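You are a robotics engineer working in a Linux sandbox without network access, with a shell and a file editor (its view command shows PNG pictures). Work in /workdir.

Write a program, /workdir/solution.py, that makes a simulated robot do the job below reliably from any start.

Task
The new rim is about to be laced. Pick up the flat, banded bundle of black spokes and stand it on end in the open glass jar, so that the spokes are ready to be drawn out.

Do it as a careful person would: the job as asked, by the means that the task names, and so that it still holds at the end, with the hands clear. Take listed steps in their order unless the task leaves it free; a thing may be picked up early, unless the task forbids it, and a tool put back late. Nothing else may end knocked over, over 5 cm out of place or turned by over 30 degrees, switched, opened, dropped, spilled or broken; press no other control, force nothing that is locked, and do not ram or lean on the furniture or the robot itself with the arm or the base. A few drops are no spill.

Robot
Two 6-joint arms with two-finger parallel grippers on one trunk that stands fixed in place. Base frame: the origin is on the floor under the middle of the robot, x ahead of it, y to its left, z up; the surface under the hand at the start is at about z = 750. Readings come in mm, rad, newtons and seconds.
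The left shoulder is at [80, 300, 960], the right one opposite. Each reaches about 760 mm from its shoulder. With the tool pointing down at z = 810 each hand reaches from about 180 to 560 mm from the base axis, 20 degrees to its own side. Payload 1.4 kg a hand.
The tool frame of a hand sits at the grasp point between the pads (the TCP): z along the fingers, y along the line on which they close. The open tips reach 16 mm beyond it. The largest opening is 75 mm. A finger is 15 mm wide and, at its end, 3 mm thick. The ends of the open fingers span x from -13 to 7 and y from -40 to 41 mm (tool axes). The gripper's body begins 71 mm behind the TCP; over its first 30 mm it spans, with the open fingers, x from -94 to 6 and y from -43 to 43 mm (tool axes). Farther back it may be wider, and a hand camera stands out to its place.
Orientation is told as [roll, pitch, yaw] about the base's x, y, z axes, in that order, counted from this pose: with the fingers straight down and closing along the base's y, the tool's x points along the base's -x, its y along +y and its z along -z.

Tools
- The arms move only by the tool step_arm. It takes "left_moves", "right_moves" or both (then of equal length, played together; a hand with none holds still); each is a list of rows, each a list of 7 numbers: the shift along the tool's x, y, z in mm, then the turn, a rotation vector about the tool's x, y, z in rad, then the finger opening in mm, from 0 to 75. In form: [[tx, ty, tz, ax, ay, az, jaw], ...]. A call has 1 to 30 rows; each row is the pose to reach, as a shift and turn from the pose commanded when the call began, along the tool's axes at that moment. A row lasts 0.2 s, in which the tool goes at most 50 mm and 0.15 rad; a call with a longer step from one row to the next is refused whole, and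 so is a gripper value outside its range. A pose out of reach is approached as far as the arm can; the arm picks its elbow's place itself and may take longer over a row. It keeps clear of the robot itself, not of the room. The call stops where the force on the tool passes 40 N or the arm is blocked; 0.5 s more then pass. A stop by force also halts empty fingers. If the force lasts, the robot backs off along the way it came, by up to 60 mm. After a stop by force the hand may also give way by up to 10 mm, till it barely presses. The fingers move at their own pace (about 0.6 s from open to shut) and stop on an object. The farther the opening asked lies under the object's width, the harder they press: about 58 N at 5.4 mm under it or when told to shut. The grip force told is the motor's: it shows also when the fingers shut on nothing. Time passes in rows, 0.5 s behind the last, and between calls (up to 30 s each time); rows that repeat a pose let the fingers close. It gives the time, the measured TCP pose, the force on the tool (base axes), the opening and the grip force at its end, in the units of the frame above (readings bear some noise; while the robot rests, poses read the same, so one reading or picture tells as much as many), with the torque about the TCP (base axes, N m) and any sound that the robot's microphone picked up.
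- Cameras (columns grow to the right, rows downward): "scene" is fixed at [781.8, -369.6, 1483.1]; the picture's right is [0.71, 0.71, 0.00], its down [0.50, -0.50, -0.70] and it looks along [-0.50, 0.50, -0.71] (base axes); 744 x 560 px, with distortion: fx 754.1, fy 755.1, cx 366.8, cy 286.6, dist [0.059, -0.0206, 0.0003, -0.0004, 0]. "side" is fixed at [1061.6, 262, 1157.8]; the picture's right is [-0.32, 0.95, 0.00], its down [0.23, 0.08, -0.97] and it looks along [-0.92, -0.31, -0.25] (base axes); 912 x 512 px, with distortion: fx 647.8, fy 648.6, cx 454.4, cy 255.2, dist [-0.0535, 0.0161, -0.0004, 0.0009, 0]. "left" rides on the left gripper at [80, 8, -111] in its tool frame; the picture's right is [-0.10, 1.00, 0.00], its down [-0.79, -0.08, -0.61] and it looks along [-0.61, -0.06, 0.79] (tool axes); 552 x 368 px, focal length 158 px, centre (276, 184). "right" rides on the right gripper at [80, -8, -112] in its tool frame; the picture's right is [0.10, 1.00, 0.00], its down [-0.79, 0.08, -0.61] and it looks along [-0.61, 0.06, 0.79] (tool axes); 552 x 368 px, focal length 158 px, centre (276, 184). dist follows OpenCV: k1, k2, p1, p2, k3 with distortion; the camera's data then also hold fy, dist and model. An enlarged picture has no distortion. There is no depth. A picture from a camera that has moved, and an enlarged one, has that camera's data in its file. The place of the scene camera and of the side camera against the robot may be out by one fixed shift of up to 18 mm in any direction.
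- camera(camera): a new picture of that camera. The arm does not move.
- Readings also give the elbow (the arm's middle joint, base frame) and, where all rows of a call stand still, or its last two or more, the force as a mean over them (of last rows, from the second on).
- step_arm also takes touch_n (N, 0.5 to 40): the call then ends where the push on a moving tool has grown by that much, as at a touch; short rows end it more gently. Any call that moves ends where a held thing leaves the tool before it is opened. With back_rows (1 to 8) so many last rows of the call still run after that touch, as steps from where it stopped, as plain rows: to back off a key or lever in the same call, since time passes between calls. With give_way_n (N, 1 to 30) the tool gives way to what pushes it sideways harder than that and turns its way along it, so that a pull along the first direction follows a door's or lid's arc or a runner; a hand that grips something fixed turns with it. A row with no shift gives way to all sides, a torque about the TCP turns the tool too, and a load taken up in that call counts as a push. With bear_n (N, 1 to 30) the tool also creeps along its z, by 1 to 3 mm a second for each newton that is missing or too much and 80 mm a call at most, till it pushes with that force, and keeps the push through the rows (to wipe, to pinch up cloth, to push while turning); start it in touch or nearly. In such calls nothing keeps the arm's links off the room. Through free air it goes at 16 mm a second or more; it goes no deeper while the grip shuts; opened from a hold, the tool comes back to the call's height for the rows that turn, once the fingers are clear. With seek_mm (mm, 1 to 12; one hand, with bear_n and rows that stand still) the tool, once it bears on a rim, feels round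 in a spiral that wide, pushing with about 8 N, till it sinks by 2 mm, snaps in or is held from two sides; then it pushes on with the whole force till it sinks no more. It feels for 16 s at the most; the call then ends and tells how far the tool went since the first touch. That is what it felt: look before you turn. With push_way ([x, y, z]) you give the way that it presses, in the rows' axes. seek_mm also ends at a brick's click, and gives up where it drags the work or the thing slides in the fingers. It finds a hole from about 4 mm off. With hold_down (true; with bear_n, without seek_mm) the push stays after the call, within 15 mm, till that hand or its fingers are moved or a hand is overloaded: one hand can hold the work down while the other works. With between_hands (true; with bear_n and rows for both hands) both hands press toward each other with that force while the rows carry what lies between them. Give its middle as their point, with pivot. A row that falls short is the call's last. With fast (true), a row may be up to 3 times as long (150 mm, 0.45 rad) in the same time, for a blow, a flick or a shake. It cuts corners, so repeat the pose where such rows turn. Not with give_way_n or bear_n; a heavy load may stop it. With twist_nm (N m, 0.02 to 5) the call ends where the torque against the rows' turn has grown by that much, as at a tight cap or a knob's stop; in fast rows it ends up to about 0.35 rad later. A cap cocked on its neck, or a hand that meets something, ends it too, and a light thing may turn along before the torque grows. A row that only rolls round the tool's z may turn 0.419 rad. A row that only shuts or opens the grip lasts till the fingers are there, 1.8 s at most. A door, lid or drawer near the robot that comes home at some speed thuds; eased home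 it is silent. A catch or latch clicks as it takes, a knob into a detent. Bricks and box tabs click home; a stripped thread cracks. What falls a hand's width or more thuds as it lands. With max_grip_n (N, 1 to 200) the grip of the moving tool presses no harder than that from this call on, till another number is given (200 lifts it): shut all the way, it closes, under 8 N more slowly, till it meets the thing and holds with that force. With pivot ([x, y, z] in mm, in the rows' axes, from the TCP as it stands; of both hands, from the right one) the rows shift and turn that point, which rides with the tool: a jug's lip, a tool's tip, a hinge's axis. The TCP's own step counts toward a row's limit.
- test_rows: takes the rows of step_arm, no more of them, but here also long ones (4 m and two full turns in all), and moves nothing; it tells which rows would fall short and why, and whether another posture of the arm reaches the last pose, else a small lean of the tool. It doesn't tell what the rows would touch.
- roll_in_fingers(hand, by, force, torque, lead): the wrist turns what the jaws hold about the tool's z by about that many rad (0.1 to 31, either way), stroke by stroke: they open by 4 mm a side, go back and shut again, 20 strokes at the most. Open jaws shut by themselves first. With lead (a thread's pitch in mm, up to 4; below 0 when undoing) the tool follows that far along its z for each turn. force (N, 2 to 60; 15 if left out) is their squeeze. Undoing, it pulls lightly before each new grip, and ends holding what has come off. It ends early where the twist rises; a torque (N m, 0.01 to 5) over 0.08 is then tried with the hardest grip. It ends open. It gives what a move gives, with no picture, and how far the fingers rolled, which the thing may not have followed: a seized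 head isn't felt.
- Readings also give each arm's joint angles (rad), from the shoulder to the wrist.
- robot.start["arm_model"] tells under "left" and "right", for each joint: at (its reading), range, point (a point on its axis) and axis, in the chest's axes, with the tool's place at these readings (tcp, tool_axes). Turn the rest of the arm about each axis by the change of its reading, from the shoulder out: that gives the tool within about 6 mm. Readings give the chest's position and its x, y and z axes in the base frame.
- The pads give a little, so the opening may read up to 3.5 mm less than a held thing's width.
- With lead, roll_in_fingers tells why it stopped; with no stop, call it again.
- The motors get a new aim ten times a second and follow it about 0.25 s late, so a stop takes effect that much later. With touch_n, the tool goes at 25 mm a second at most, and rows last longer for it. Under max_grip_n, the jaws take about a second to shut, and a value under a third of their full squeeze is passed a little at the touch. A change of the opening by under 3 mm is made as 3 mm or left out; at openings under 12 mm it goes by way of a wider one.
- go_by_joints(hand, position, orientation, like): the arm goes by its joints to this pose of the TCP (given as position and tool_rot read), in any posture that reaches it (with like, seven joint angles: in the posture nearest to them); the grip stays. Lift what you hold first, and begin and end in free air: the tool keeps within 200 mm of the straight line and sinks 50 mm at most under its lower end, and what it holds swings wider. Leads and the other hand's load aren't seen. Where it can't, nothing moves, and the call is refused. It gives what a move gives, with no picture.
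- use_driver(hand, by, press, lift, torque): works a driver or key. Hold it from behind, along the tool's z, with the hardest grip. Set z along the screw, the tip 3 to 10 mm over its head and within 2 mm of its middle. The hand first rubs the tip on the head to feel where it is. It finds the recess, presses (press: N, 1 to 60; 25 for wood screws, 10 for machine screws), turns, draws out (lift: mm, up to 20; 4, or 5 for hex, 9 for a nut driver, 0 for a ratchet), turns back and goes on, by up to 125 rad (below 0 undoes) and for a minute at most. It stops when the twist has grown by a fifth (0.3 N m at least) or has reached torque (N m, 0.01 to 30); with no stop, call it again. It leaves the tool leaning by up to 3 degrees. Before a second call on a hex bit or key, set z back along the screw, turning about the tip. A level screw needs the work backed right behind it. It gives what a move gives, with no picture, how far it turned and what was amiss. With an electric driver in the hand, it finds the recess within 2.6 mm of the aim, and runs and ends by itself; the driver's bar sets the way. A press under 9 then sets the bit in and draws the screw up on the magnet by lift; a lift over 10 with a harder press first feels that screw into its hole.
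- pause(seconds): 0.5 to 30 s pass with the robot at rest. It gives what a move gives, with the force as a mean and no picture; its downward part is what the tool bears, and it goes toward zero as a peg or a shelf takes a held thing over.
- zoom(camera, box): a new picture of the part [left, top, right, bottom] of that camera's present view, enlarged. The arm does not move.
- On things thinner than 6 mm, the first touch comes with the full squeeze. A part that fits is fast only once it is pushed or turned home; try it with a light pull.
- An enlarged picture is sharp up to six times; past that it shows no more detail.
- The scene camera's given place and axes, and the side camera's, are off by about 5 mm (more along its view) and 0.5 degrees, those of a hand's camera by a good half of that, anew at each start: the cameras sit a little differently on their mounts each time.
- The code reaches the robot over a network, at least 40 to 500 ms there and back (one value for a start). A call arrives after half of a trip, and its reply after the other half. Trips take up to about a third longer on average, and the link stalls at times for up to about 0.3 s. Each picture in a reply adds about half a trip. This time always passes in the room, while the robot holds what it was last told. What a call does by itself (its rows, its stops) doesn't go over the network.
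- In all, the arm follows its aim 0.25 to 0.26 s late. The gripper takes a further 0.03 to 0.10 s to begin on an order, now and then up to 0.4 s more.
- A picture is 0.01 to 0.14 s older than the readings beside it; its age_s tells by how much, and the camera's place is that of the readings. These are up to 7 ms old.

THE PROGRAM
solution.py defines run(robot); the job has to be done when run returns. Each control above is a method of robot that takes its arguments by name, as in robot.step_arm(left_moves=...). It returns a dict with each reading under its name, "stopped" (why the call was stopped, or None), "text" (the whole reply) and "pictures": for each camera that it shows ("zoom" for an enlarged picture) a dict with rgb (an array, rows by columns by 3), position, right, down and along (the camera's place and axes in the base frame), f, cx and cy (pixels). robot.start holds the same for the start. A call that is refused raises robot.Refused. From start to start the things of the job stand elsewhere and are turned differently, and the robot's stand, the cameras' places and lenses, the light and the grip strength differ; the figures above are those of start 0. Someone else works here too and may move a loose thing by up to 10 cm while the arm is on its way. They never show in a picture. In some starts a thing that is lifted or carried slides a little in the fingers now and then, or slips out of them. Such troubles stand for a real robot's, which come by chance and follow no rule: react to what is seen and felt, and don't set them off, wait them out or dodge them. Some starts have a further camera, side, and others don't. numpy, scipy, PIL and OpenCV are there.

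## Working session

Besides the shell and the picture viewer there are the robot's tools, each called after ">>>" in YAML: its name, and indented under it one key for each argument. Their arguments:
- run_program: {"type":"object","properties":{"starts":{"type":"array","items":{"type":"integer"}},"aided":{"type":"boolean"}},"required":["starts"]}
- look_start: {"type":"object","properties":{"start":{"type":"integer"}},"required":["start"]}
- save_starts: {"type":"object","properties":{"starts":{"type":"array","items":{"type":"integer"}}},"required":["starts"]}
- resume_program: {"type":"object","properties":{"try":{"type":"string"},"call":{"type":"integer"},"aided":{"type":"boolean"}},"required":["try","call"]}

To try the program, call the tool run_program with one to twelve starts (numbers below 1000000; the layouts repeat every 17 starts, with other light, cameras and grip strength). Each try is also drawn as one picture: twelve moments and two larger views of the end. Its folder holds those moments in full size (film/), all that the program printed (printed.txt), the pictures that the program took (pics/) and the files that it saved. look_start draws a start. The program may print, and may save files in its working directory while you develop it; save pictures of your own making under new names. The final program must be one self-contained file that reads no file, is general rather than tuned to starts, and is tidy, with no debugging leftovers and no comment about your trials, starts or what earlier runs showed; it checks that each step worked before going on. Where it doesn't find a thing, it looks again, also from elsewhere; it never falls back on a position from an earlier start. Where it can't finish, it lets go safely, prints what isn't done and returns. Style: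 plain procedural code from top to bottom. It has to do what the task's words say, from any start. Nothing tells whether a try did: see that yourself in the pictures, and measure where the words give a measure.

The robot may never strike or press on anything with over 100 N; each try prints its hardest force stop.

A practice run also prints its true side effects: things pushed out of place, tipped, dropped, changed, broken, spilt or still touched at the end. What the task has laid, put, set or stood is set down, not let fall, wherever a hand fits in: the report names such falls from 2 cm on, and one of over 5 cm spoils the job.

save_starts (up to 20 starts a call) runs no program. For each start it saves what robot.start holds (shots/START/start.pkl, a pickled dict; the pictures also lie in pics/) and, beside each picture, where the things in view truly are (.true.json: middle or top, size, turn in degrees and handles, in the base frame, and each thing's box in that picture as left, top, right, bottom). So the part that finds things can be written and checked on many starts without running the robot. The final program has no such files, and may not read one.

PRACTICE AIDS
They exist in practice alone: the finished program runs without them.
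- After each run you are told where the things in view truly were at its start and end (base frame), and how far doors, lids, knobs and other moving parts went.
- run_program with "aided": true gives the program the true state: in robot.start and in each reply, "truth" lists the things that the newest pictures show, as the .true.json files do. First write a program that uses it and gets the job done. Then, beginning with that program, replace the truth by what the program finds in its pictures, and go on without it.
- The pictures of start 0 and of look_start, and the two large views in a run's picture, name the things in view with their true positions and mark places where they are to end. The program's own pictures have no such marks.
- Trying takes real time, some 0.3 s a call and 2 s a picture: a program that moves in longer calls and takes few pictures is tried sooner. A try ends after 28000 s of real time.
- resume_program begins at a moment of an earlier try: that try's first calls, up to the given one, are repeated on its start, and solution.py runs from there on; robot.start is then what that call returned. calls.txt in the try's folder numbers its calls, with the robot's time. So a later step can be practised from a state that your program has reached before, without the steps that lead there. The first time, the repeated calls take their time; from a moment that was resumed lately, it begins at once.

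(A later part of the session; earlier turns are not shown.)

View /workdir/runs/020_start44/film.png

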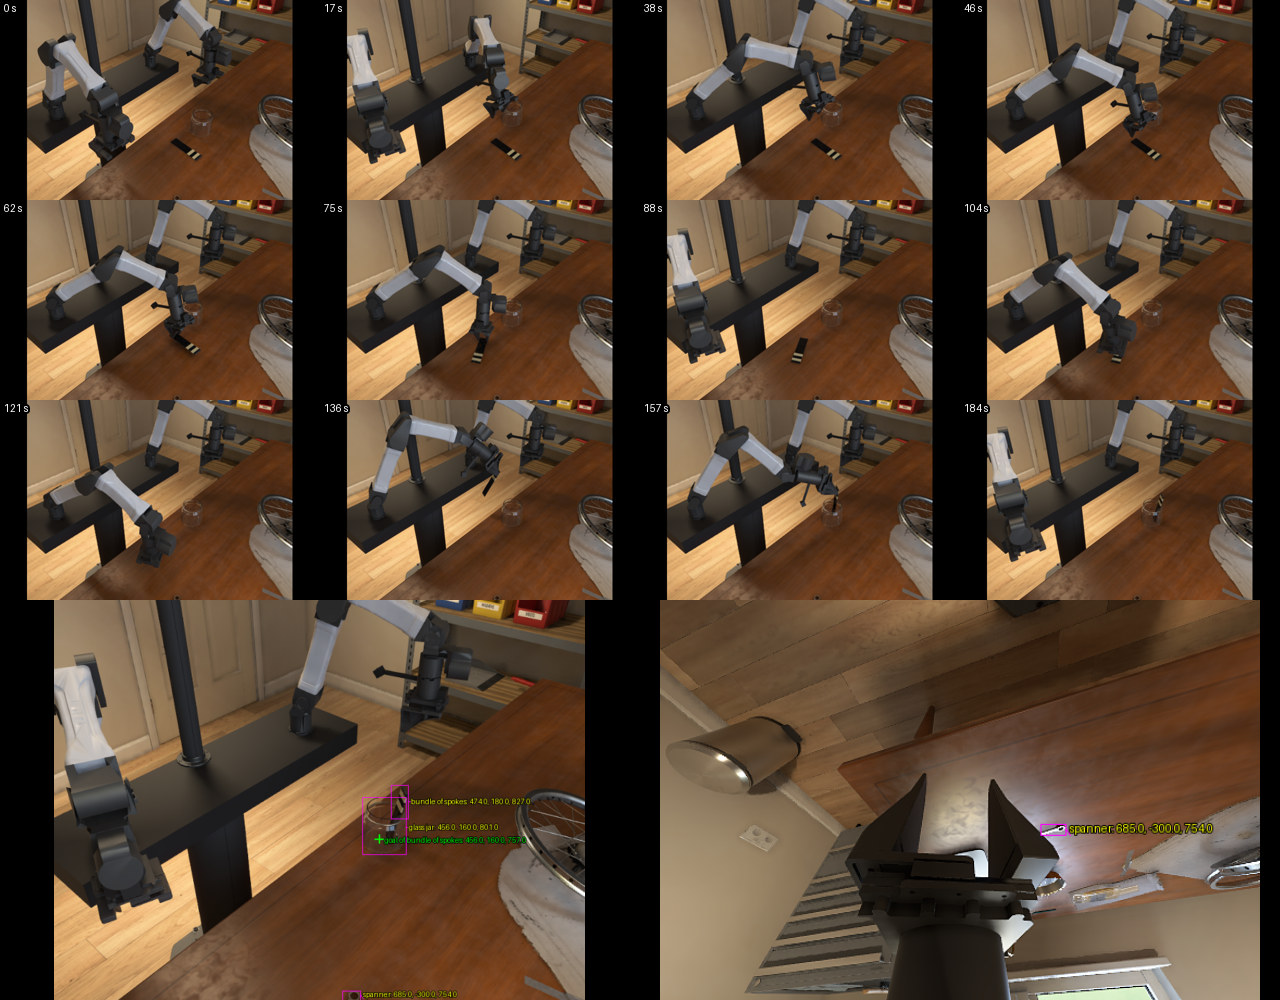

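```bash
cd /workdir/dev; cat mk.sh; sh mk.sh final; wc /workdir/solution.py; cat /workdir/solution.py | head -420
```

```text
cd /workdir/dev
cat p_head.py p_motion.py p_vision.py p_plan.py p_main.py > core.py
if [ "$1" = final ]; then cp core.py ../solution.py; else cat core.py t_log.py > ../solution.py; fi
python3 -c "import ast;ast.parse(open('/workdir/solution.py').read())"; python3 -m pyflakes core.py 2>/dev/null
  987  6070 46596 /workdir/solution.py
"""Stands the flat bundle of spokes, heads up, in the open glass jar.

All lengths are in mm and all angles in rad. A pose is a pair (position, axes),
with the axes as the columns of a matrix.
"""
import itertools

import cv2
import numpy as np
from scipy import ndimage
from scipy.optimize import least_squares
from scipy.spatial.transform import Rotation

UP = np.array([0.0, 0.0, 1.0])
TABLE = 750.0
WORK_MIDDLE, WORK_REACH = np.array([500.0, 0.0, TABLE]), 320.0
HANDS = ("right", "left")
ATTEMPTS = 10

# The arms: swing, shoulder, elbow, wrist pitch, wrist sway and roll.
BASE = {"left": np.array([60.0, 300.0, 960.0]), "right": np.array([60.0, -300.0, 960.0])}
SHOULDER, UPPER_ARM, FOREARM, FOREARM_CRANK = 20.0, 264.0, 252.3, 0.24
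WRIST, TOOL_LENGTH, TOOL_OFFSET = 74.0, 166.4, 43.8
JOINT_LOW = np.array([-1.7, -1.53, 0.24, -1.53, -1.53, -2.05])
JOINT_HIGH = np.array([1.7, 2.05, 3.05, 1.53, 1.53, 2.05])
TOOL_DOWN = np.diag([-1.0, 1.0, -1.0])
FINGERTIP, CAMERA = np.array([0.0, 0.0, 14.0]), np.array([80.0, 0.0, -111.0])
OPEN = 56.0

# Balls (x, y, z, radius) in the tool frame that cover the hand with its fingers at OPEN.
HAND_BALLS = np.array(
    [[x, side * y, z, r] for side in (-1, 1) for x, y, z, r in (
        (0, 30, 9, 7), (-5, 33, -6, 12), (-12, 37, -26, 18), (-8, 46, -52, 16),
        (-42, 44, -54, 16), (-82, 44, -60, 14), (-8, 28, -85, 19), (-44, 28, -85, 19),
        (-80, 28, -85, 19))]
    + [[-44, 0, -125, 36], [10, 0, -122, 16], [45, 0, -120, 16], [80, 0, -113, 24]], float)

# The bundle's frame: x toward the heads, y across, z out of its flat face.
HALF_LENGTH, HALF_WIDTH, HALF_THICKNESS = 74.2, 19.0, 2.0
BANDS = ((22.4, 36.8), (51.0, 65.4))
SPOKES_HALF_WIDTH, SPOKE_PITCH = 18.45, 3.75
BANDS_MIDDLE = np.array([44.0, 0.0, 0.0])
# How far a fit may shift (x, y, z) and turn (about x, y, z) the bundle.
LYING_FREE, LYING_LEVEL = (20, 20, 20, 0.1, 0.1, 0.1), (20, 20, 3, 0.003, 0.003, 0.1)
IN_FINGERS = (8, 1.5, 2, 0.01, 0.06, 0.02)
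# Styles of grip: the spot along the bundle, the way the hand faces along it and the fingers' tilt.
END_GRIPS = (((52, 0.0, -0.2), 0.0), ((60, 0.0, -0.2), -0.1))
TURNING_GRIPS = list(itertools.product((-55, -28, 0, 29, 58), (0.0, np.pi), (0.0, -0.17, 0.17, -0.35, 0.35)))
DRAGGING_GRIPS = list(itertools.product((-60, -30, 0, 30, 60), np.arange(0.1, 6.2, 0.4), (-0.3, 0.0, 0.3, 0.58)))

JAR_RADIUS, JAR_HEIGHT, JAR_FLOOR = 50.0, 103.0, 4.0
JAR_TOP = TABLE + JAR_HEIGHT
# Rings (radius, height, weight) that show on the glass: rim, bead, shoulder and foot.
JAR_RINGS = ((41.5, 103, 1.0), (44.0, 103, 1.0), (44.0, 88.5, 0.6), (46.5, 86, 0.6), (41.75, 83, 0.4),
             (49.5, 71, 0.4), (49.0, 2, 0.3))
# How far a fit may shift (x, y, z) and tilt (about x, y) the jar.
JAR_LEVEL, JAR_FREE, JAR_KNOWN = (6, 6, 0.5, 0.001, 0.001), (8, 8, 8, 0.05, 0.05), (5, 5, 5, 0.03, 0.03)
# Off the jar's axis: where the bundle meets the rim, and where its foot is put to stand steeply.
RIM_OFFSET, FOOT_OFFSET, LEAN = 31.5, 16.3, 0.105
OVER_MOUTH = JAR_HEIGHT - JAR_FLOOR + 35

# ---------------------------------------------------------------- geometry

def dot(a, b):
    return np.sum(a * b, axis=-1)


def length(a):
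    return np.linalg.norm(a, axis=-1)


def heading(yaw):
    return np.stack([np.cos(yaw), np.sin(yaw), np.zeros_like(yaw)], axis=-1)


def bearing(vector):
    return np.arctan2(vector[..., 1], vector[..., 0])


def turn(rotation_vector):
    return Rotation.from_rotvec(rotation_vector).as_matrix()


def turn_vector(matrix):
    return Rotation.from_matrix(matrix).as_rotvec()


def levelling(normal):
    """The smallest turn that makes this direction point straight up."""
    axis = np.cross(normal, UP)
    return turn(axis * np.arctan2(length(axis), normal[2]) / max(length(axis), 1e-9))


def compose(outer, inner):
    return outer[0] + (outer[1] @ inner[0][..., None])[..., 0], outer[1] @ inner[1]


def inverse(pose):
    back = np.swapaxes(pose[1], -1, -2)
    return -(back @ pose[0][..., None])[..., 0], back


def shifted(pose, shift):
    return pose[0] + shift, pose[1]


def tool_axes(yaw, pitch):
    """Fingers down, then swung toward the heading `yaw` by `pitch`; they close level."""
    yaw, pitch = np.broadcast_arrays(yaw, pitch)
    ahead, sine, cosine = heading(yaw), np.sin(pitch)[..., None], np.cos(pitch)[..., None]
    return np.stack([-cosine * ahead - sine * UP, np.cross(UP, ahead),
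                     sine * ahead - cosine * UP], axis=-1)


def arm_points(hand, joints):
    """The tool's pose and the arm's elbow, wrist joint, wrist centre and sway axis."""
    swing, shoulder, elbow, pitch, sway, roll = np.moveaxis(joints, -1, 0)[..., None]
    out = heading(swing[..., 0])

    def leaning(angle):
        return np.sin(angle) * out + np.cos(angle) * UP

    pitch = shoulder + elbow + pitch
    elbow_at = BASE[hand] + SHOULDER * out + UPPER_ARM * leaning(shoulder)
    joint_at = elbow_at + FOREARM * leaning(shoulder + elbow - FOREARM_CRANK)
    centre = joint_at + WRIST * leaning(pitch)
    sway_axis = leaning(pitch - np.pi / 2)
    z = np.cos(sway) * leaning(pitch) + np.sin(sway) * np.cross(UP, out)
    x = -np.cos(roll) * sway_axis - np.sin(roll) * np.cross(z, sway_axis)
    pose = centre + TOOL_OFFSET * x + TOOL_LENGTH * z, np.stack([x, np.cross(z, x), z], axis=-1)
    return pose, elbow_at, joint_at, centre, sway_axis


def joints_for(hand, position, axes):
    """The joint angles for a tool pose; out of reach, the elbow comes out beyond its end."""
    x, z = axes[..., 0], axes[..., 2]
    centre = position - TOOL_OFFSET * x - TOOL_LENGTH * z - BASE[hand]
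    swing = bearing(centre)
    out = heading(swing)
    pitch = np.arctan2(dot(z, out), z[..., 2]) % (2 * np.pi)
    sway_axis = np.sin(pitch)[..., None] * UP - np.cos(pitch)[..., None] * out
    radius = dot(centre, out) - WRIST * np.sin(pitch) - SHOULDER
    height = centre[..., 2] - WRIST * np.cos(pitch)
    cosine = (radius ** 2 + height ** 2 - UPPER_ARM ** 2 - FOREARM ** 2) / (2 * UPPER_ARM * FOREARM)
    bend = np.arccos(np.clip(cosine, -1, 1)) - np.maximum(cosine - 1, 0)
    shoulder = np.arctan2(radius, height) - np.arctan2(
        FOREARM * np.sin(bend), UPPER_ARM + FOREARM * np.cos(bend))
    elbow = bend + FOREARM_CRANK
    sway = np.arcsin(np.clip(dot(z, np.cross(UP, out)), -1, 1))
    roll = np.arctan2(dot(np.cross(x, sway_axis), z), -dot(sway_axis, x))
    return np.stack([swing, shoulder, elbow, pitch - shoulder - elbow, sway, roll], axis=-1)


def joint_room(joints):
    """How far the nearest joint is from its end; 25 mm of reach to spare count as 0.2."""
    spare = (UPPER_ARM + FOREARM) * (1 - np.cos((joints[..., 2] - FOREARM_CRANK) / 2))
    return np.minimum(np.minimum(joints - JOINT_LOW, JOINT_HIGH - joints).min(axis=-1), spare / 125)


def arm_balls(hand, joints, held=None):
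    """Centres and radii of balls that cover the arm, the hand and a held bundle."""
    (position, axes), elbow, joint, centre, sway_axis = arm_points(hand, joints)
    local = HAND_BALLS
    if held is not None:
        along, across = np.meshgrid(np.linspace(-72, 72, 13), [-16, 0, 16])
        flat = held[0] + along.reshape(-1, 1) * held[1][:, 0] + across.reshape(-1, 1) * held[1][:, 1]
        local = np.vstack([local, np.c_[flat, np.full(len(flat), 4.0)]])
    links = np.stack([centre, centre + 55 * sway_axis, joint, 0.7 * joint + 0.3 * elbow,
                      0.35 * joint + 0.65 * elbow, elbow], axis=-2)
    on_tool = position[..., None, :] + local[:, :3] @ np.swapaxes(axes, -1, -2)
    return np.concatenate([on_tool, links], axis=-2), np.r_[local[:, 3], 38, 42, 50, 45, 45, 55]


def jar_gap(balls, jar):
    """The least distance between the balls and the jar, taken as a solid cylinder."""
    centres, radii = balls
    if jar is None:
        return np.full(centres.shape[:-2], 1000.0)
    beside = length(centres[..., :2] - jar[:2]) - JAR_RADIUS
    above = centres[..., 2] - jar[2] - JAR_HEIGHT
    outside = np.hypot(beside.clip(0), above.clip(0)) + np.maximum(beside, above).clip(None, 0)
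    return (outside - radii).min(axis=-1)


# ---------------------------------------------------------------- moving

def other_hand(hand):
    return HANDS[1 - HANDS.index(hand)]


def holds(rig, hand):
    return abs(rig["reading"][hand + "_finger_gap"] - 2 * HALF_WIDTH) < 5


def read_pose(rig, hand):
    reading = rig["reading"]
    axes = Rotation.from_euler("xyz", reading[hand + "_tool_rot"]).as_matrix() @ TOOL_DOWN
    return np.array(reading[hand + "_position"], float), axes


def follow(rig, hand, poses):
    """Plays the poses as rows. Tells whether the arm went through them unhindered."""
    for first in range(0, len(poses), 30):
        part = poses[first:first + 30]
        position, axes = rig["aim"][hand]
        rows = [[*map(float, axes.T @ (p - position)), *map(float, turn_vector(axes.T @ a)),
                 float(rig["jaw"][hand])] for p, a in part]
        try:
            rig["reading"] = rig["robot"].step_arm(**{hand + "_moves": rows})
        except rig["robot"].Refused:
            return False
        rig["aim"][hand] = part[-1]
        if rig["reading"]["stopped"] or "out of reach" in rig["reading"]["text"]:
            rig["aim"][hand] = read_pose(rig, hand)
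            return False
    return True


def eased(count):
    return (1 - np.cos(np.pi * np.arange(1, count + 1) / count)) / 2


def go_straight(rig, hand, pose, step=12.0):
    start, start_axes = rig["aim"][hand]
    shift, spin = pose[0] - start, turn_vector(pose[1] @ start_axes.T)
    count = int(1.6 * max(length(shift) / step, length(spin) / 0.08)) + 1
    return follow(rig, hand, [(start + s * shift, turn(s * spin) @ start_axes) for s in eased(count)])


def nudge(rig, hand, pose, step=12.0):
    """Moves so that the pose as read, not the command, comes to this pose."""
    (aim, aim_axes), (now, now_axes) = rig["aim"][hand], read_pose(rig, hand)
    return go_straight(rig, hand, (aim + pose[0] - now, pose[1] @ now_axes.T @ aim_axes), step)


def touch_down(rig, hand, pose):
    """Lowers the tool to the pose and on till it bears lightly. Tells whether it met anything."""
    nudge(rig, hand, shifted(pose, 10 * UP), step=6)
    free_lag = read_pose(rig, hand)[0][2] - rig["aim"][hand][0][2]
    for depth in (20, 7, 7, 7):
        go_straight(rig, hand, shifted(rig["aim"][hand], -depth * UP), step=4)
        if read_pose(rig, hand)[0][2] - rig["aim"][hand][0][2] > max(free_lag, 3) + 7:
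            return True
    return False


def set_jaw(rig, hand, opening):
    rig["jaw"][hand] = opening
    return follow(rig, hand, [rig["aim"][hand]] * 6)


def plan_path(rig, hand, goal, held, floor):
    """Joint angles along the shortest curve that keeps off the floor, the jar and the other arm."""
    start = joints_for(hand, *rig["aim"][hand])
    other = other_hand(hand)
    others, other_radii = arm_balls(other, joints_for(other, *read_pose(rig, other)))
    s = np.linspace(0, 1, 41)[:, None]
    rng = np.random.default_rng(0)
    best, best_cost = None, np.inf
    for spread in np.linspace(0, 0.7, 400) * min(abs(goal - start).max() + 0.2, 1):
        bows = rng.normal(0, spread, (2, 6)) * [0.4, 1, 1, 1, 0.3, 0.3]
        path = start + s * (goal - start) + 3 * s * (1 - s) * ((1 - s) * bows[0] + s * bows[1])
        centres, radii = arm_balls(hand, path, held)
        gaps = np.array([
            (centres[..., 2] - radii).min(axis=-1) - floor, centres[..., 0].min(axis=-1) - 60,
            jar_gap((centres, radii), rig["jar"]), 300 * joint_room(path),
            (length(centres[:, :, None] - others) - radii[:, None] - other_radii).min(axis=(1, 2))])
        travel = np.r_[0, np.cumsum(length(np.diff(centres, axis=0)).mean(axis=-1))]
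        wanted = np.minimum(35, np.minimum(gaps[:, :1] + 0.15 * travel,
                                           gaps[:, -1:] + 0.15 * (travel[-1] - travel)))
        shortfall = (wanted - gaps).max()
        if travel[-1] + 30 * shortfall < best_cost and (gaps > np.minimum(wanted - 6, 10)).all():
            best, best_cost = path, travel[-1] + 30 * shortfall
            if spread == 0 and shortfall < 1:
                break
    return best


def travel_to(rig, hand, pose, held=None, floor=TABLE):
    goal = joints_for(hand, *pose)
    path = plan_path(rig, hand, goal, held, floor)
    if path is None or jar_gap(arm_balls(hand, goal, held), rig["jar"]) < 0:
        return False
    positions, turns = arm_points(hand, path)[0]
    spins = length(turn_vector(turns[1:] @ np.swapaxes(turns[:-1], 1, 2)))
    rows = np.maximum(length(np.diff(positions, axis=0)) / (35 if held is None else 22), spins / 0.12)
    rows = np.r_[0, np.cumsum(rows + 1e-6)]
    at = eased(int(1.6 * rows[-1]) + 1) * rows[-1]
    joints = np.stack([np.interp(at, rows, angles) for angles in path.T], axis=-1)
    return follow(rig, hand, list(zip(*arm_points(hand, joints)[0])))


def park(rig, hand):
    """Draws the arm back to its own side, out of the other's way and the cameras' view."""
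    yaw = 0.4 * np.sign(BASE[hand][1])
    pose = BASE[hand] + 300 * heading(yaw) - 30 * UP, tool_axes(yaw, 0.0)
    return length(rig["aim"][hand][0] - pose[0]) < 5 or travel_to(rig, hand, pose, floor=JAR_TOP)

# ---------------------------------------------------------------- seeing

def project(picture, points):
    """Pixel places of points; those behind the camera land far outside the picture."""
    offset = points - picture["position"]
    depth = np.maximum(offset @ picture["along"], 1e-3)
    x = np.clip(offset @ picture["right"] / depth, -5, 5)
    y = np.clip(offset @ picture["down"] / depth, -5, 5)
    if picture.get("dist") is not None:
        k1, k2, p1, p2, k3 = picture["dist"][:5]
        r2 = np.minimum(x * x + y * y, 1.5)
        gain = 1 + r2 * (k1 + r2 * (k2 + r2 * k3))
        x, y = (x * gain + 2 * p1 * x * y + p2 * (r2 + 2 * x * x),
                y * gain + 2 * p2 * x * y + p1 * (r2 + 2 * y * y))
    return np.stack([picture["cx"] + picture["f"] * x,
                     picture["cy"] + picture.get("fy", picture["f"]) * y], axis=-1)


def in_view(picture, pixels, border=2.0):
    height, width = picture["rgb"].shape[:2]
    return ((pixels > border) & (pixels < np.array([width, height]) - 1 - border)).all(axis=-1)


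def pixels_per_mm(picture, point):
    return picture["f"] / max((point - picture["position"]) @ picture["along"], 50.0)


def sample(image, pixels):
    """The image's values at the pixel places, zero outside it."""
    flat = pixels.reshape(-1, 2).astype(np.float32)
    grid = np.resize(flat, (len(flat) // 1024 + 1, 1024, 2))
    values = cv2.remap(image, grid, None, cv2.INTER_LINEAR).reshape(-1, *image.shape[2:])
    return values[:len(flat)].reshape(pixels.shape[:-1] + image.shape[2:])


def tone(picture, blur):
    """Log brightness, weighted so that the wood stands out from the spokes."""
    rgb = cv2.GaussianBlur(picture["rgb"].astype(np.float32), (0, 0), blur)
    return np.log((rgb[..., 0] - 0.6 * rgb[..., 2]).clip(0) + 12)


def shoot(rig, camera):
    return rig["robot"].camera(camera=camera)["pictures"][camera]


def enlarge(rig, camera, picture, points):
    """A new, enlarged picture round the points; `picture` is a plain one from the same place."""
    size = np.array(picture["rgb"].shape[1::-1], float)
    pixels = np.clip(project(picture, points), 0, size)
    low, high = pixels.min(axis=0), pixels.max(axis=0)
    half = np.clip(((high - low) / size).max(), 0.2, 0.95) * size / 2
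    middle = np.clip((low + high) / 2, half, size - half)
    box = [int(value) for value in (*(middle - half), *(middle + half))]
    return rig["robot"].zoom(camera=camera, box=box)["pictures"]["zoom"]


def box_corners(pose, half_sizes):
    signs = np.array([[x, y, z] for x in (-1, 1) for y in (-1, 1) for z in (-1, 1)])
    return pose[0] + (signs * half_sizes) @ pose[1].T


def bundle_pattern(along, across):
    """The bundle's brightness against the table: bands 1, spokes -1."""
    body = (abs(along) < HALF_LENGTH) & (abs(across) < HALF_WIDTH)
    banded = sum((along > start) & (along < end) for start, end in BANDS)
    return (body * (2.0 * banded - 1)).astype(np.float32)


def find_bundle(picture, middle, reach):
    """The best match for the bundle lying level at the height of `middle`, within reach of it."""
    step = 2.0
    along, across = np.meshgrid(np.arange(-86, 87, step), np.arange(-30, 31, step))
    template = cv2.GaussianBlur(bundle_pattern(along, across), (0, 0), 0.8)
    half = int((reach + 90) / step)
    x, y = np.meshgrid(*[np.arange(-half, half + 1) * step] * 2)
    image = tone(picture, max(0.5, pixels_per_mm(picture, middle)))
    grain = np.random.default_rng(0).normal(0, 0.05, x.shape).astype(np.float32)
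    top = sample(image - np.median(image), project(picture, middle + np.stack([x, y, 0 * x], axis=-1)))
    best = (-1.0, None)
    for degrees in range(0, 360, 4):
        spin = cv2.getRotationMatrix2D((half, half), degrees, 1)
        match = cv2.matchTemplate(cv2.warpAffine(top, spin, top.shape) + grain, template,
                                  cv2.TM_CCOEFF_NORMED)
        _, score, _, corner = cv2.minMaxLoc(match)
        if score > best[0]:
            centre = np.array(corner) + (np.array(template.shape[::-1]) - 1) / 2
            place = (cv2.invertAffineTransform(spin) @ np.r_[centre, 1] - half) * step
            best = score, (middle + np.r_[place, 0], turn(np.radians(degrees) * UP))
    return best


def bundle_edges():
    """Short pieces of the bundle's edges: middles, normals toward the brighter side, weights."""
    pieces = [[x, side * SPOKES_HALF_WIDTH, 1, 0, side, 0, 1]
              for side in (-1, 1) for x in np.arange(-61, 18, 6)]
    (first, second), (third, fourth) = BANDS
    for y in np.arange(-4, 5) * SPOKE_PITCH:
        pieces += [[x, y, z, way, 0, 0, weight] for x, z, way, weight in (
            (-HALF_LENGTH, 1, -1, 0.2), (first, 2, 1, 0.7), (second, 2, -1, 1),
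            (third, 2, 1, 0.7), (fourth, 2, -1, 0.2), (HALF_LENGTH, 1, 1, 0.2))]
    pieces = np.array(pieces, float)
    return pieces[:, :3], pieces[:, 3:6], pieces[:, 6]


def fit_bundle(picture, guess, spreads):
    """Fits the bundle's pose to its edges. Gives the share of edges in view that agree, and the pose."""
    points, normals, weights = bundle_edges()
    tangents = np.cross(UP, normals)
    scale = pixels_per_mm(picture, guess[0])
    image = tone(picture, max(0.6, 0.2 * scale))
    spreads = np.array(spreads)
    offsets = np.arange(-9, 13.6, 0.15)
    strips = (points[:, None, None] + offsets[:, None, None] * normals[:, None, None]
              + np.linspace(-0.45, 0.45, 10)[:, None] * SPOKE_PITCH * tangents[:, None, None])

    def posed(change):
        spin = turn(change[3:])
        return compose(guess, (change[:3] + BANDS_MIDDLE - spin @ BANDS_MIDDLE, spin))

    def pixels_of(change, local):
        position, axes = posed(change)
        return project(picture, position + local @ axes.T)
```

```bash
cd /workdir/dev; sed -n 420,720p /workdir/solution.py
```

```text
        return project(picture, position + local @ axes.T)

    change = np.zeros(6)
    for reach in (8, 6, 4, 2.5, 1.5, 1.0):
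        pixels = pixels_of(change, strips)
        steps = ndimage.gaussian_filter1d(sample(image, pixels).mean(axis=-1), 4, order=1) * 10
        beyond = np.roll(ndimage.maximum_filter1d(abs(steps), 21), -24, axis=1)
        strength = np.where(abs(offsets) < reach, np.minimum(steps, 0.3 + 0.2 * steps) - beyond, -9)
        best = strength.argmax(axis=1)
        visible = in_view(picture, pixels[:, abs(offsets) < reach + 3]).all(axis=(1, 2))
        seen = visible & (strength.max(axis=1) > 0.03) & (abs(offsets[best]) < reach - 0.15)
        if seen.sum() < 20:
            return 0.0, guess
        height = steps[np.arange(len(steps)), best, None]
        peaks = (steps - 0.7 * height).clip(1e-9) * (abs(offsets - offsets[best, None]) < 0.8)
        found = points + (peaks @ offsets / peaks.sum(axis=1))[:, None] * normals
        targets = pixels_of(change, found)
        across = (pixels_of(change, found + tangents) - targets) @ [[0, 1], [-1, 0]]
        across /= length(across)[:, None] + 1e-9
        noise = max(0.1 * reach * scale, 0.25)

        def misfit(trial):
            errors = dot(pixels_of(trial, points) - targets, across) * weights * seen / noise
            return np.r_[errors, 0.5 * trial / spreads]

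        change = least_squares(misfit, change, loss="soft_l1", x_scale=spreads, max_nfev=30).x
    agree = seen & (abs(misfit(change)[:-6]) < 4)
    return agree.sum() / max(visible.sum(), 60), posed(change)


def edge_field(picture, blur):
    """The edges' strength, up to one, and their doubled direction as a vector at each pixel."""
    image = cv2.GaussianBlur(np.log(picture["rgb"].astype(np.float32) + 25), (0, 0), blur)
    dx, dy = cv2.Sobel(image, -1, 1, 0), cv2.Sobel(image, -1, 0, 1)
    tensor = np.dstack([dot(dy, dy) - dot(dx, dx), -2 * dot(dx, dy), dot(dx, dx) + dot(dy, dy)])
    noise = 3 * np.median(tensor[..., 2]) + 1e-6
    tensor = cv2.GaussianBlur(tensor, (0, 0), 1.2 * blur)
    return tensor[..., :2] / (tensor[..., 2:] + noise)


def jar_match(picture, field, jars, strict=True):
    """How well edges run along the rings of a jar at each of these poses, up to one.

    The strict match holds crossing edges against it and gives nothing for edges that all run one way.
    """
    out = heading(np.linspace(0, 2 * np.pi, 36, endpoint=False))
    back = np.swapaxes(jars[1], -1, -2)
    points = jars[0][:, None] + np.vstack([radius * out + height * UP for radius, height, _ in JAR_RINGS]) @ back
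    tangents = np.tile(np.cross(UP, out), (len(JAR_RINGS), 1)) @ back
    weights = np.repeat([weight for _, _, weight in JAR_RINGS], len(out))
    weights /= weights.sum()
    pixels = project(picture, points)
    edges = sample(field, pixels)
    rings = heading(2 * bearing(project(picture, points + tangents) - pixels))[..., :2]
    if strict:
        return dot(edges, rings) @ weights - dot(weights @ edges, weights @ rings)
    return dot(edges, rings).clip(0) @ weights


def find_jar(picture, middle, reach, rises):
    """The best match for the pose of the upright jar, with its foot within reach of `middle`."""
    field = edge_field(picture, max(1.0, 1.3 * pixels_per_mm(picture, middle + JAR_HEIGHT * UP)))
    steps = np.arange(-reach, reach + 1, 4.0)
    feet = middle + np.stack(np.meshgrid(steps, steps, rises), axis=-1).reshape(-1, 3)
    scores = np.concatenate([jar_match(picture, field, (part, np.eye(3)))
                             for part in np.array_split(feet, len(feet) // 2000 + 1)])
    return feet[scores.argmax()], np.eye(3)


def fit_jar(picture, guess, spreads):
    """Fits the jar's place and tilt by evolving a pool of trials. Gives the match and the pose."""
    mouth = guess[0] + JAR_HEIGHT * guess[1][:, 2]
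    rng = np.random.default_rng(0)
    pool = rng.normal(0, 1, (400, 5))

    def posed(trials):
        changes = trials * spreads
        axes = turn(np.c_[changes[:, 3:], np.zeros(len(trials))]) @ guess[1]
        return mouth + changes[:, :3] - JAR_HEIGHT * axes[..., 2], axes

    def worth(trials):
        return jar_match(picture, field, posed(trials), strict=False) - 0.002 * dot(trials, trials)

    for blur in (1.0, 0.6, 0.3):
        field = edge_field(picture, max(0.7, blur * pixels_per_mm(picture, mouth)))
        scores = worth(pool)
        for _ in range(14):
            leaders = pool[rng.choice(np.argsort(-scores)[:40], len(pool))]
            trials = leaders + rng.uniform(0.1, 0.7, (len(pool), 1)) * (pool - rng.permutation(pool))
            trial_scores = worth(trials)
            better = trial_scores > scores
            pool[better], scores[better] = trials[better], trial_scores[better]
    feet, axes = posed(pool[[scores.argmax()]])
    return jar_match(picture, field, (feet, axes))[0], (feet[0], axes[0])


def standing_match(picture, jar):
    """How well the bands show on a bundle that stands in the jar and leans on its rim."""
    yaws, offsets, rises = (grid.ravel() for grid in np.meshgrid(
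        np.radians(np.arange(0, 360, 6)), np.arange(-42, 28, 3), np.arange(-6, 7, 2)))
    leans = np.arctan2(RIM_OFFSET - offsets, JAR_HEIGHT - JAR_FLOOR)
    feet = offsets[:, None] * heading(yaws) + (JAR_FLOOR + rises)[:, None] * UP
    positions, axes = compose(jar, standing(feet, yaws, leans))
    along, across = (grid.ravel() for grid in np.meshgrid(np.arange(5, 72, 2.0), np.arange(-12, 13, 6.0)))
    points = positions[:, None] + np.c_[along, across, 0 * along] @ np.swapaxes(axes, 1, 2)
    values = sample(tone(picture, max(0.6, 0.7 * pixels_per_mm(picture, jar[0]))), project(picture, points))
    pattern = bundle_pattern(along, across)
    pattern = (pattern - pattern.mean()) / pattern.std()
    return np.max(values @ pattern / len(pattern) / np.hypot(values.std(axis=1), 0.08))


def clutter_map(picture, bundle):
    """The table round the bundle in cells of 4 mm: 0 where bare, 0.3 out of view, else 2."""
    x, y = np.meshgrid(*[np.arange(-65, 66) * 4.0] * 2, indexing="ij")
    offsets = np.stack([x, y, 0 * x], axis=-1)
    pixels = project(picture, bundle[0] + offsets)
    image = cv2.GaussianBlur(picture["rgb"].astype(np.float32), (0, 0), 2 * pixels_per_mm(picture, bundle[0]))
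    contrast = ndimage.morphological_gradient(np.log(sample(image, pixels) + 25), (3, 3, 1)).max(axis=-1)
    shown = ndimage.binary_erosion(in_view(picture, pixels), iterations=3)
    contrast *= shown & (abs(offsets @ bundle[1]) > np.add([HALF_LENGTH, HALF_WIDTH, 0], 14)).any(axis=-1)
    edges = ndimage.binary_propagation(contrast > 0.4, np.ones((3, 3)), contrast > 0.14)
    regions = ndimage.label(shown & ~ndimage.binary_dilation(edges))[0]
    return np.where(shown, 2.0 * (regions != regions[65, 65]), 0.3)


# ---------------------------------------------------------------- choosing

def lying(position, yaw):
    """The pose of a bundle that lies level with its heads toward `yaw`."""
    return position, tool_axes(yaw, 0.0) @ TOOL_DOWN


def level(bundle):
    return lying(bundle[0], bearing(bundle[1][:, 0]))


def standing(foot, yaw, lean):
    """The pose of a bundle on end, heads up, whose top leans toward `yaw`."""
    axes = tool_axes(yaw, np.pi / 2 - lean) @ TOOL_DOWN
    return foot + HALF_LENGTH * axes[..., 0], axes


def grip_pose(spot, facing, tilt):
    """The tool's pose in the bundle's frame, with the fingertips on the table at its two edges."""
    axes = tool_axes(facing, tilt)
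    return np.array([spot, 0.0, -HALF_THICKNESS]) - axes @ FINGERTIP, axes


def sighting_poses(grip):
    """A low and a high tool pose, in the bundle's frame, from which the camera sees the bands at a slant."""
    way = np.sign(grip[1][0, 0])
    lead = way * (grip[0] + grip[1] @ CAMERA - BANDS_MIDDLE)[0]
    return [shifted(grip, np.array([way * np.clip(wanted - lead, 0, 70), 0.0, rise]))
            for wanted, rise in ((85, 50.0), (110, 105.0))]


def ease(hand, pose, jar):
    """From 1 up, the pose is well within reach and clear of the jar; from 0 down it is not possible."""
    joints = joints_for(hand, *pose)
    return np.minimum(joint_room(joints) / 0.2, (jar_gap(arm_balls(hand, joints), jar) - 5) / 25)


def grip_ease(hand, bundle, grip, jar):
    down, up, low_sight, high_sight = (ease(hand, compose(bundle, pose), jar)
                                       for pose in (grip, shifted(grip, 45 * UP), *sighting_poses(grip)))
    return np.min([down, up, np.maximum(low_sight, high_sight)], axis=0)


def overhead(hand, pose, jar):
    """The pose raised above the jar's top, and drawn in toward the shoulder as far as reach demands."""
    inward = -heading(bearing(pose[0] - BASE[hand]))
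    high = np.r_[pose[0][:2], max(pose[0][2], JAR_TOP + 45)] + np.arange(0, 121, 15)[:, None] * inward
    eases = ease(hand, (high, np.broadcast_to(pose[1], (len(high), 3, 3))), jar)
    return high[eases.clip(None, 1).argmax()], pose[1]


def beside_jar(jar, yaw, side):
    """The held bundle's pose at which the hand's camera sees past it to the whole jar."""
    offset = -115 * heading(yaw) + 90 * side[..., None] * np.cross(UP, heading(yaw))
    return standing(jar + (JAR_HEIGHT + 20) * UP + offset, yaw + 0.12 * side, 0.52)


def in_jar(jar, yaw, height):
    """The bundle's pose with its foot so high over the jar's floor; only low down it goes off the axis."""
    offset = np.interp(height, [0, 40, 100], [FOOT_OFFSET, FOOT_OFFSET - 6, 0.0])
    return standing(jar + (JAR_FLOOR + height) * UP + offset * heading(yaw), yaw, LEAN)


def choose_way_in(hand, grip, jar):
    """How easily the hand brings the bundle into the jar, with the best heading and side to look from."""
    turns, sides = (grid.ravel() for grid in np.meshgrid(np.linspace(-1.2, 1.2, 25), [-1, 1]))
    yaws = bearing(jar - BASE[hand]) + turns
    stations = beside_jar(jar, yaws, sides), in_jar(jar, yaws, OVER_MOUTH), in_jar(jar, yaws, 0.0)
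    eases = np.min([joint_room(joints_for(hand, *compose(pose, grip))) / 0.2 for pose in stations], axis=0)
    nearer_side = sides * np.sin(yaws)
    best = np.argmax(eases.clip(None, 1.5) - 0.5 * abs(turns) + 0.1 * nearer_side)
    return eases[best], yaws[best], sides[best]


def end_grips(jar):
    """Each hand's grips at the banded end, with their worth and the ease of their way into the jar."""
    return [(hand, style, worth, choose_way_in(hand, grip_pose(*style), jar)[0])
            for hand in HANDS for style, worth in END_GRIPS]


def end_grip_scores(bundle, jar, enough):
    return np.array([np.minimum(grip_ease(hand, bundle, grip_pose(*style), jar), min(way_in, enough)) + worth
                     for hand, style, worth, way_in in end_grips(jar)])


def spine(bundle):
    return bundle[0][..., None, :] + np.linspace(-66, 66, 12)[:, None] * bundle[1][..., None, :, 0]


def gap_beside_jar(points, jar):
    return length((points - jar)[..., :2]).min(axis=-1) - JAR_RADIUS - HALF_WIDTH


def free_places(bundle, jar, clutter, purpose, count=None):
    """Poses near by for the bundle, best first, and their worth.

    Once turned, it is to be taken by its banded end. Dragged, it keeps its heading and needs a free way.
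    """
    steps = np.arange(-140, 141, 20.0)
    spins, stages = (np.arange(-3, 3.1, 0.25), [1.0]) if purpose == "turn" else ([0.0], [0.25, 0.5, 0.75, 1.0])
    x, y, spin = (grid.ravel() for grid in np.meshgrid(steps, steps, spins))
    shifts = np.c_[x, y, 0 * x]
    places = lying(bundle[0] + shifts, bearing(bundle[1][:, 0]) + spin)
    next_grips = end_grip_scores(places, jar, 1.6) if purpose == "turn" else [
        grip_ease(hand, places, grip_pose(0, facing, 0.0), jar) for hand in HANDS for facing in (0.0, np.pi)]
    easy, cluttered = np.minimum(np.max(next_grips, axis=0) / 1.6, 1.0), 0.0
    widened = sum(cv2.dilate(clutter, cv2.getStructuringElement(cv2.MORPH_ELLIPSE, (size, size))) / 2
                  for size in (11, 19))
    for stage in stages:
        points = spine(shifted(places, (stage - 1) * shifts))
        cells = np.rint((points - bundle[0]) / 4).astype(int) + len(clutter) // 2
        cluttered = np.maximum(cluttered, widened[cells[..., 0], cells[..., 1]].max(axis=1))
        easy = np.minimum(easy, gap_beside_jar(points, jar) / 50 + 1 - stage)
    worth = easy - cluttered - 0.0015 * length(shifts) - 0.04 * abs(spin)
    best = np.argsort(-worth)[:count]
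    return (places[0][best], places[1][best]), worth[best]


def choose_place(hand, grip, jar, places, worth, enough=1.0):
    """The best of the places that the hand reaches with this grip, and its score."""
    there = np.min([ease(hand, compose(places, shifted(grip, rise * UP)), jar) for rise in (0, 45)], axis=0)
    scores = np.minimum(there.clip(None, enough), worth + 0.4) + 0.3 * (worth - 1)
    return scores.max(), (places[0][scores.argmax()], places[1][scores.argmax()])


def choose_plan(bundle, jar, clutter, failures):
    """A score, a hand, a style of grip and its purpose.

    That is to "stand" the bundle in the jar if a hand can take its banded end as it lies; else to "turn" it
    and lay it down better; else, where no hand gets round it, to "drag" it out with the fingertips.
    """
    def doubt(hand, style):
        return 0.25 * sum(hand == other and style[1] == facing and abs(style[0] - spot) < 15
                          for other, (spot, facing, _) in failures)

    best = max((score - doubt(hand, style), hand, style, "stand")
               for score, (hand, style, _, _) in zip(end_grip_scores(bundle, jar, 1.0), end_grips(jar)))
    for purpose, styles, cost in (("turn", TURNING_GRIPS, 0.0), ("drag", DRAGGING_GRIPS, 0.5)):
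        if best[0] > 0.6 - cost:
            break
        places, worth = free_places(bundle, jar, clutter, purpose, 600)
        for hand, style in itertools.product(HANDS, styles):
            grip, (spot, _, tilt) = grip_pose(*style), style
            here = min(grip_ease(hand, bundle, grip, jar), 1.0)
            if here - 0.2 - cost > best[0]:
                score = choose_place(hand, grip, jar, places, worth, here)[0] - cost - doubt(hand, style)
                best = max(best, (score - 0.3 * abs(tilt) - 0.002 * abs(spot), hand, style, purpose))
    return best


# ---------------------------------------------------------------- looking

def measure_bundle(rig, hand, guess, spreads, picture=None):
    picture = picture or shoot(rig, hand)
    close_up = enlarge(rig, hand, picture, box_corners(guess, (95, 40, 10)))
    agreement, pose = fit_bundle(close_up, guess, spreads)
    return pose if agreement > 0.55 else None


def measure_held(rig, hand, picture, held):
    """The bundle's pose in the tool's frame, also if it has slid or swung between the pads; or None."""
    tool = read_pose(rig, hand)
    close_up = enlarge(rig, hand, picture, box_corners(compose(tool, held), (95, 40, 15)))
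    fits = []
    for swing, slide in itertools.product((0.0, -0.17, 0.17, -0.35, 0.35), (0.0, -10.0, 10.0)):
        spin = turn([0.0, swing, 0.0])
        moved = compose((FINGERTIP - spin @ FINGERTIP, spin), shifted(held, slide * held[1][:, 0]))
        fits.append(fit_bundle(close_up, compose(tool, moved), IN_FINGERS))
        if fits[-1][0] > 0.8:
            break
    agreement, pose = max(fits, key=lambda fit: fit[0])
    return compose(inverse(tool), pose) if agreement > 0.55 else None


def jar_close_up(rig, camera, picture, jar):
    return enlarge(rig, camera, picture, box_corners((jar + 70 * UP, np.eye(3)), (60, 60, 75)))
```

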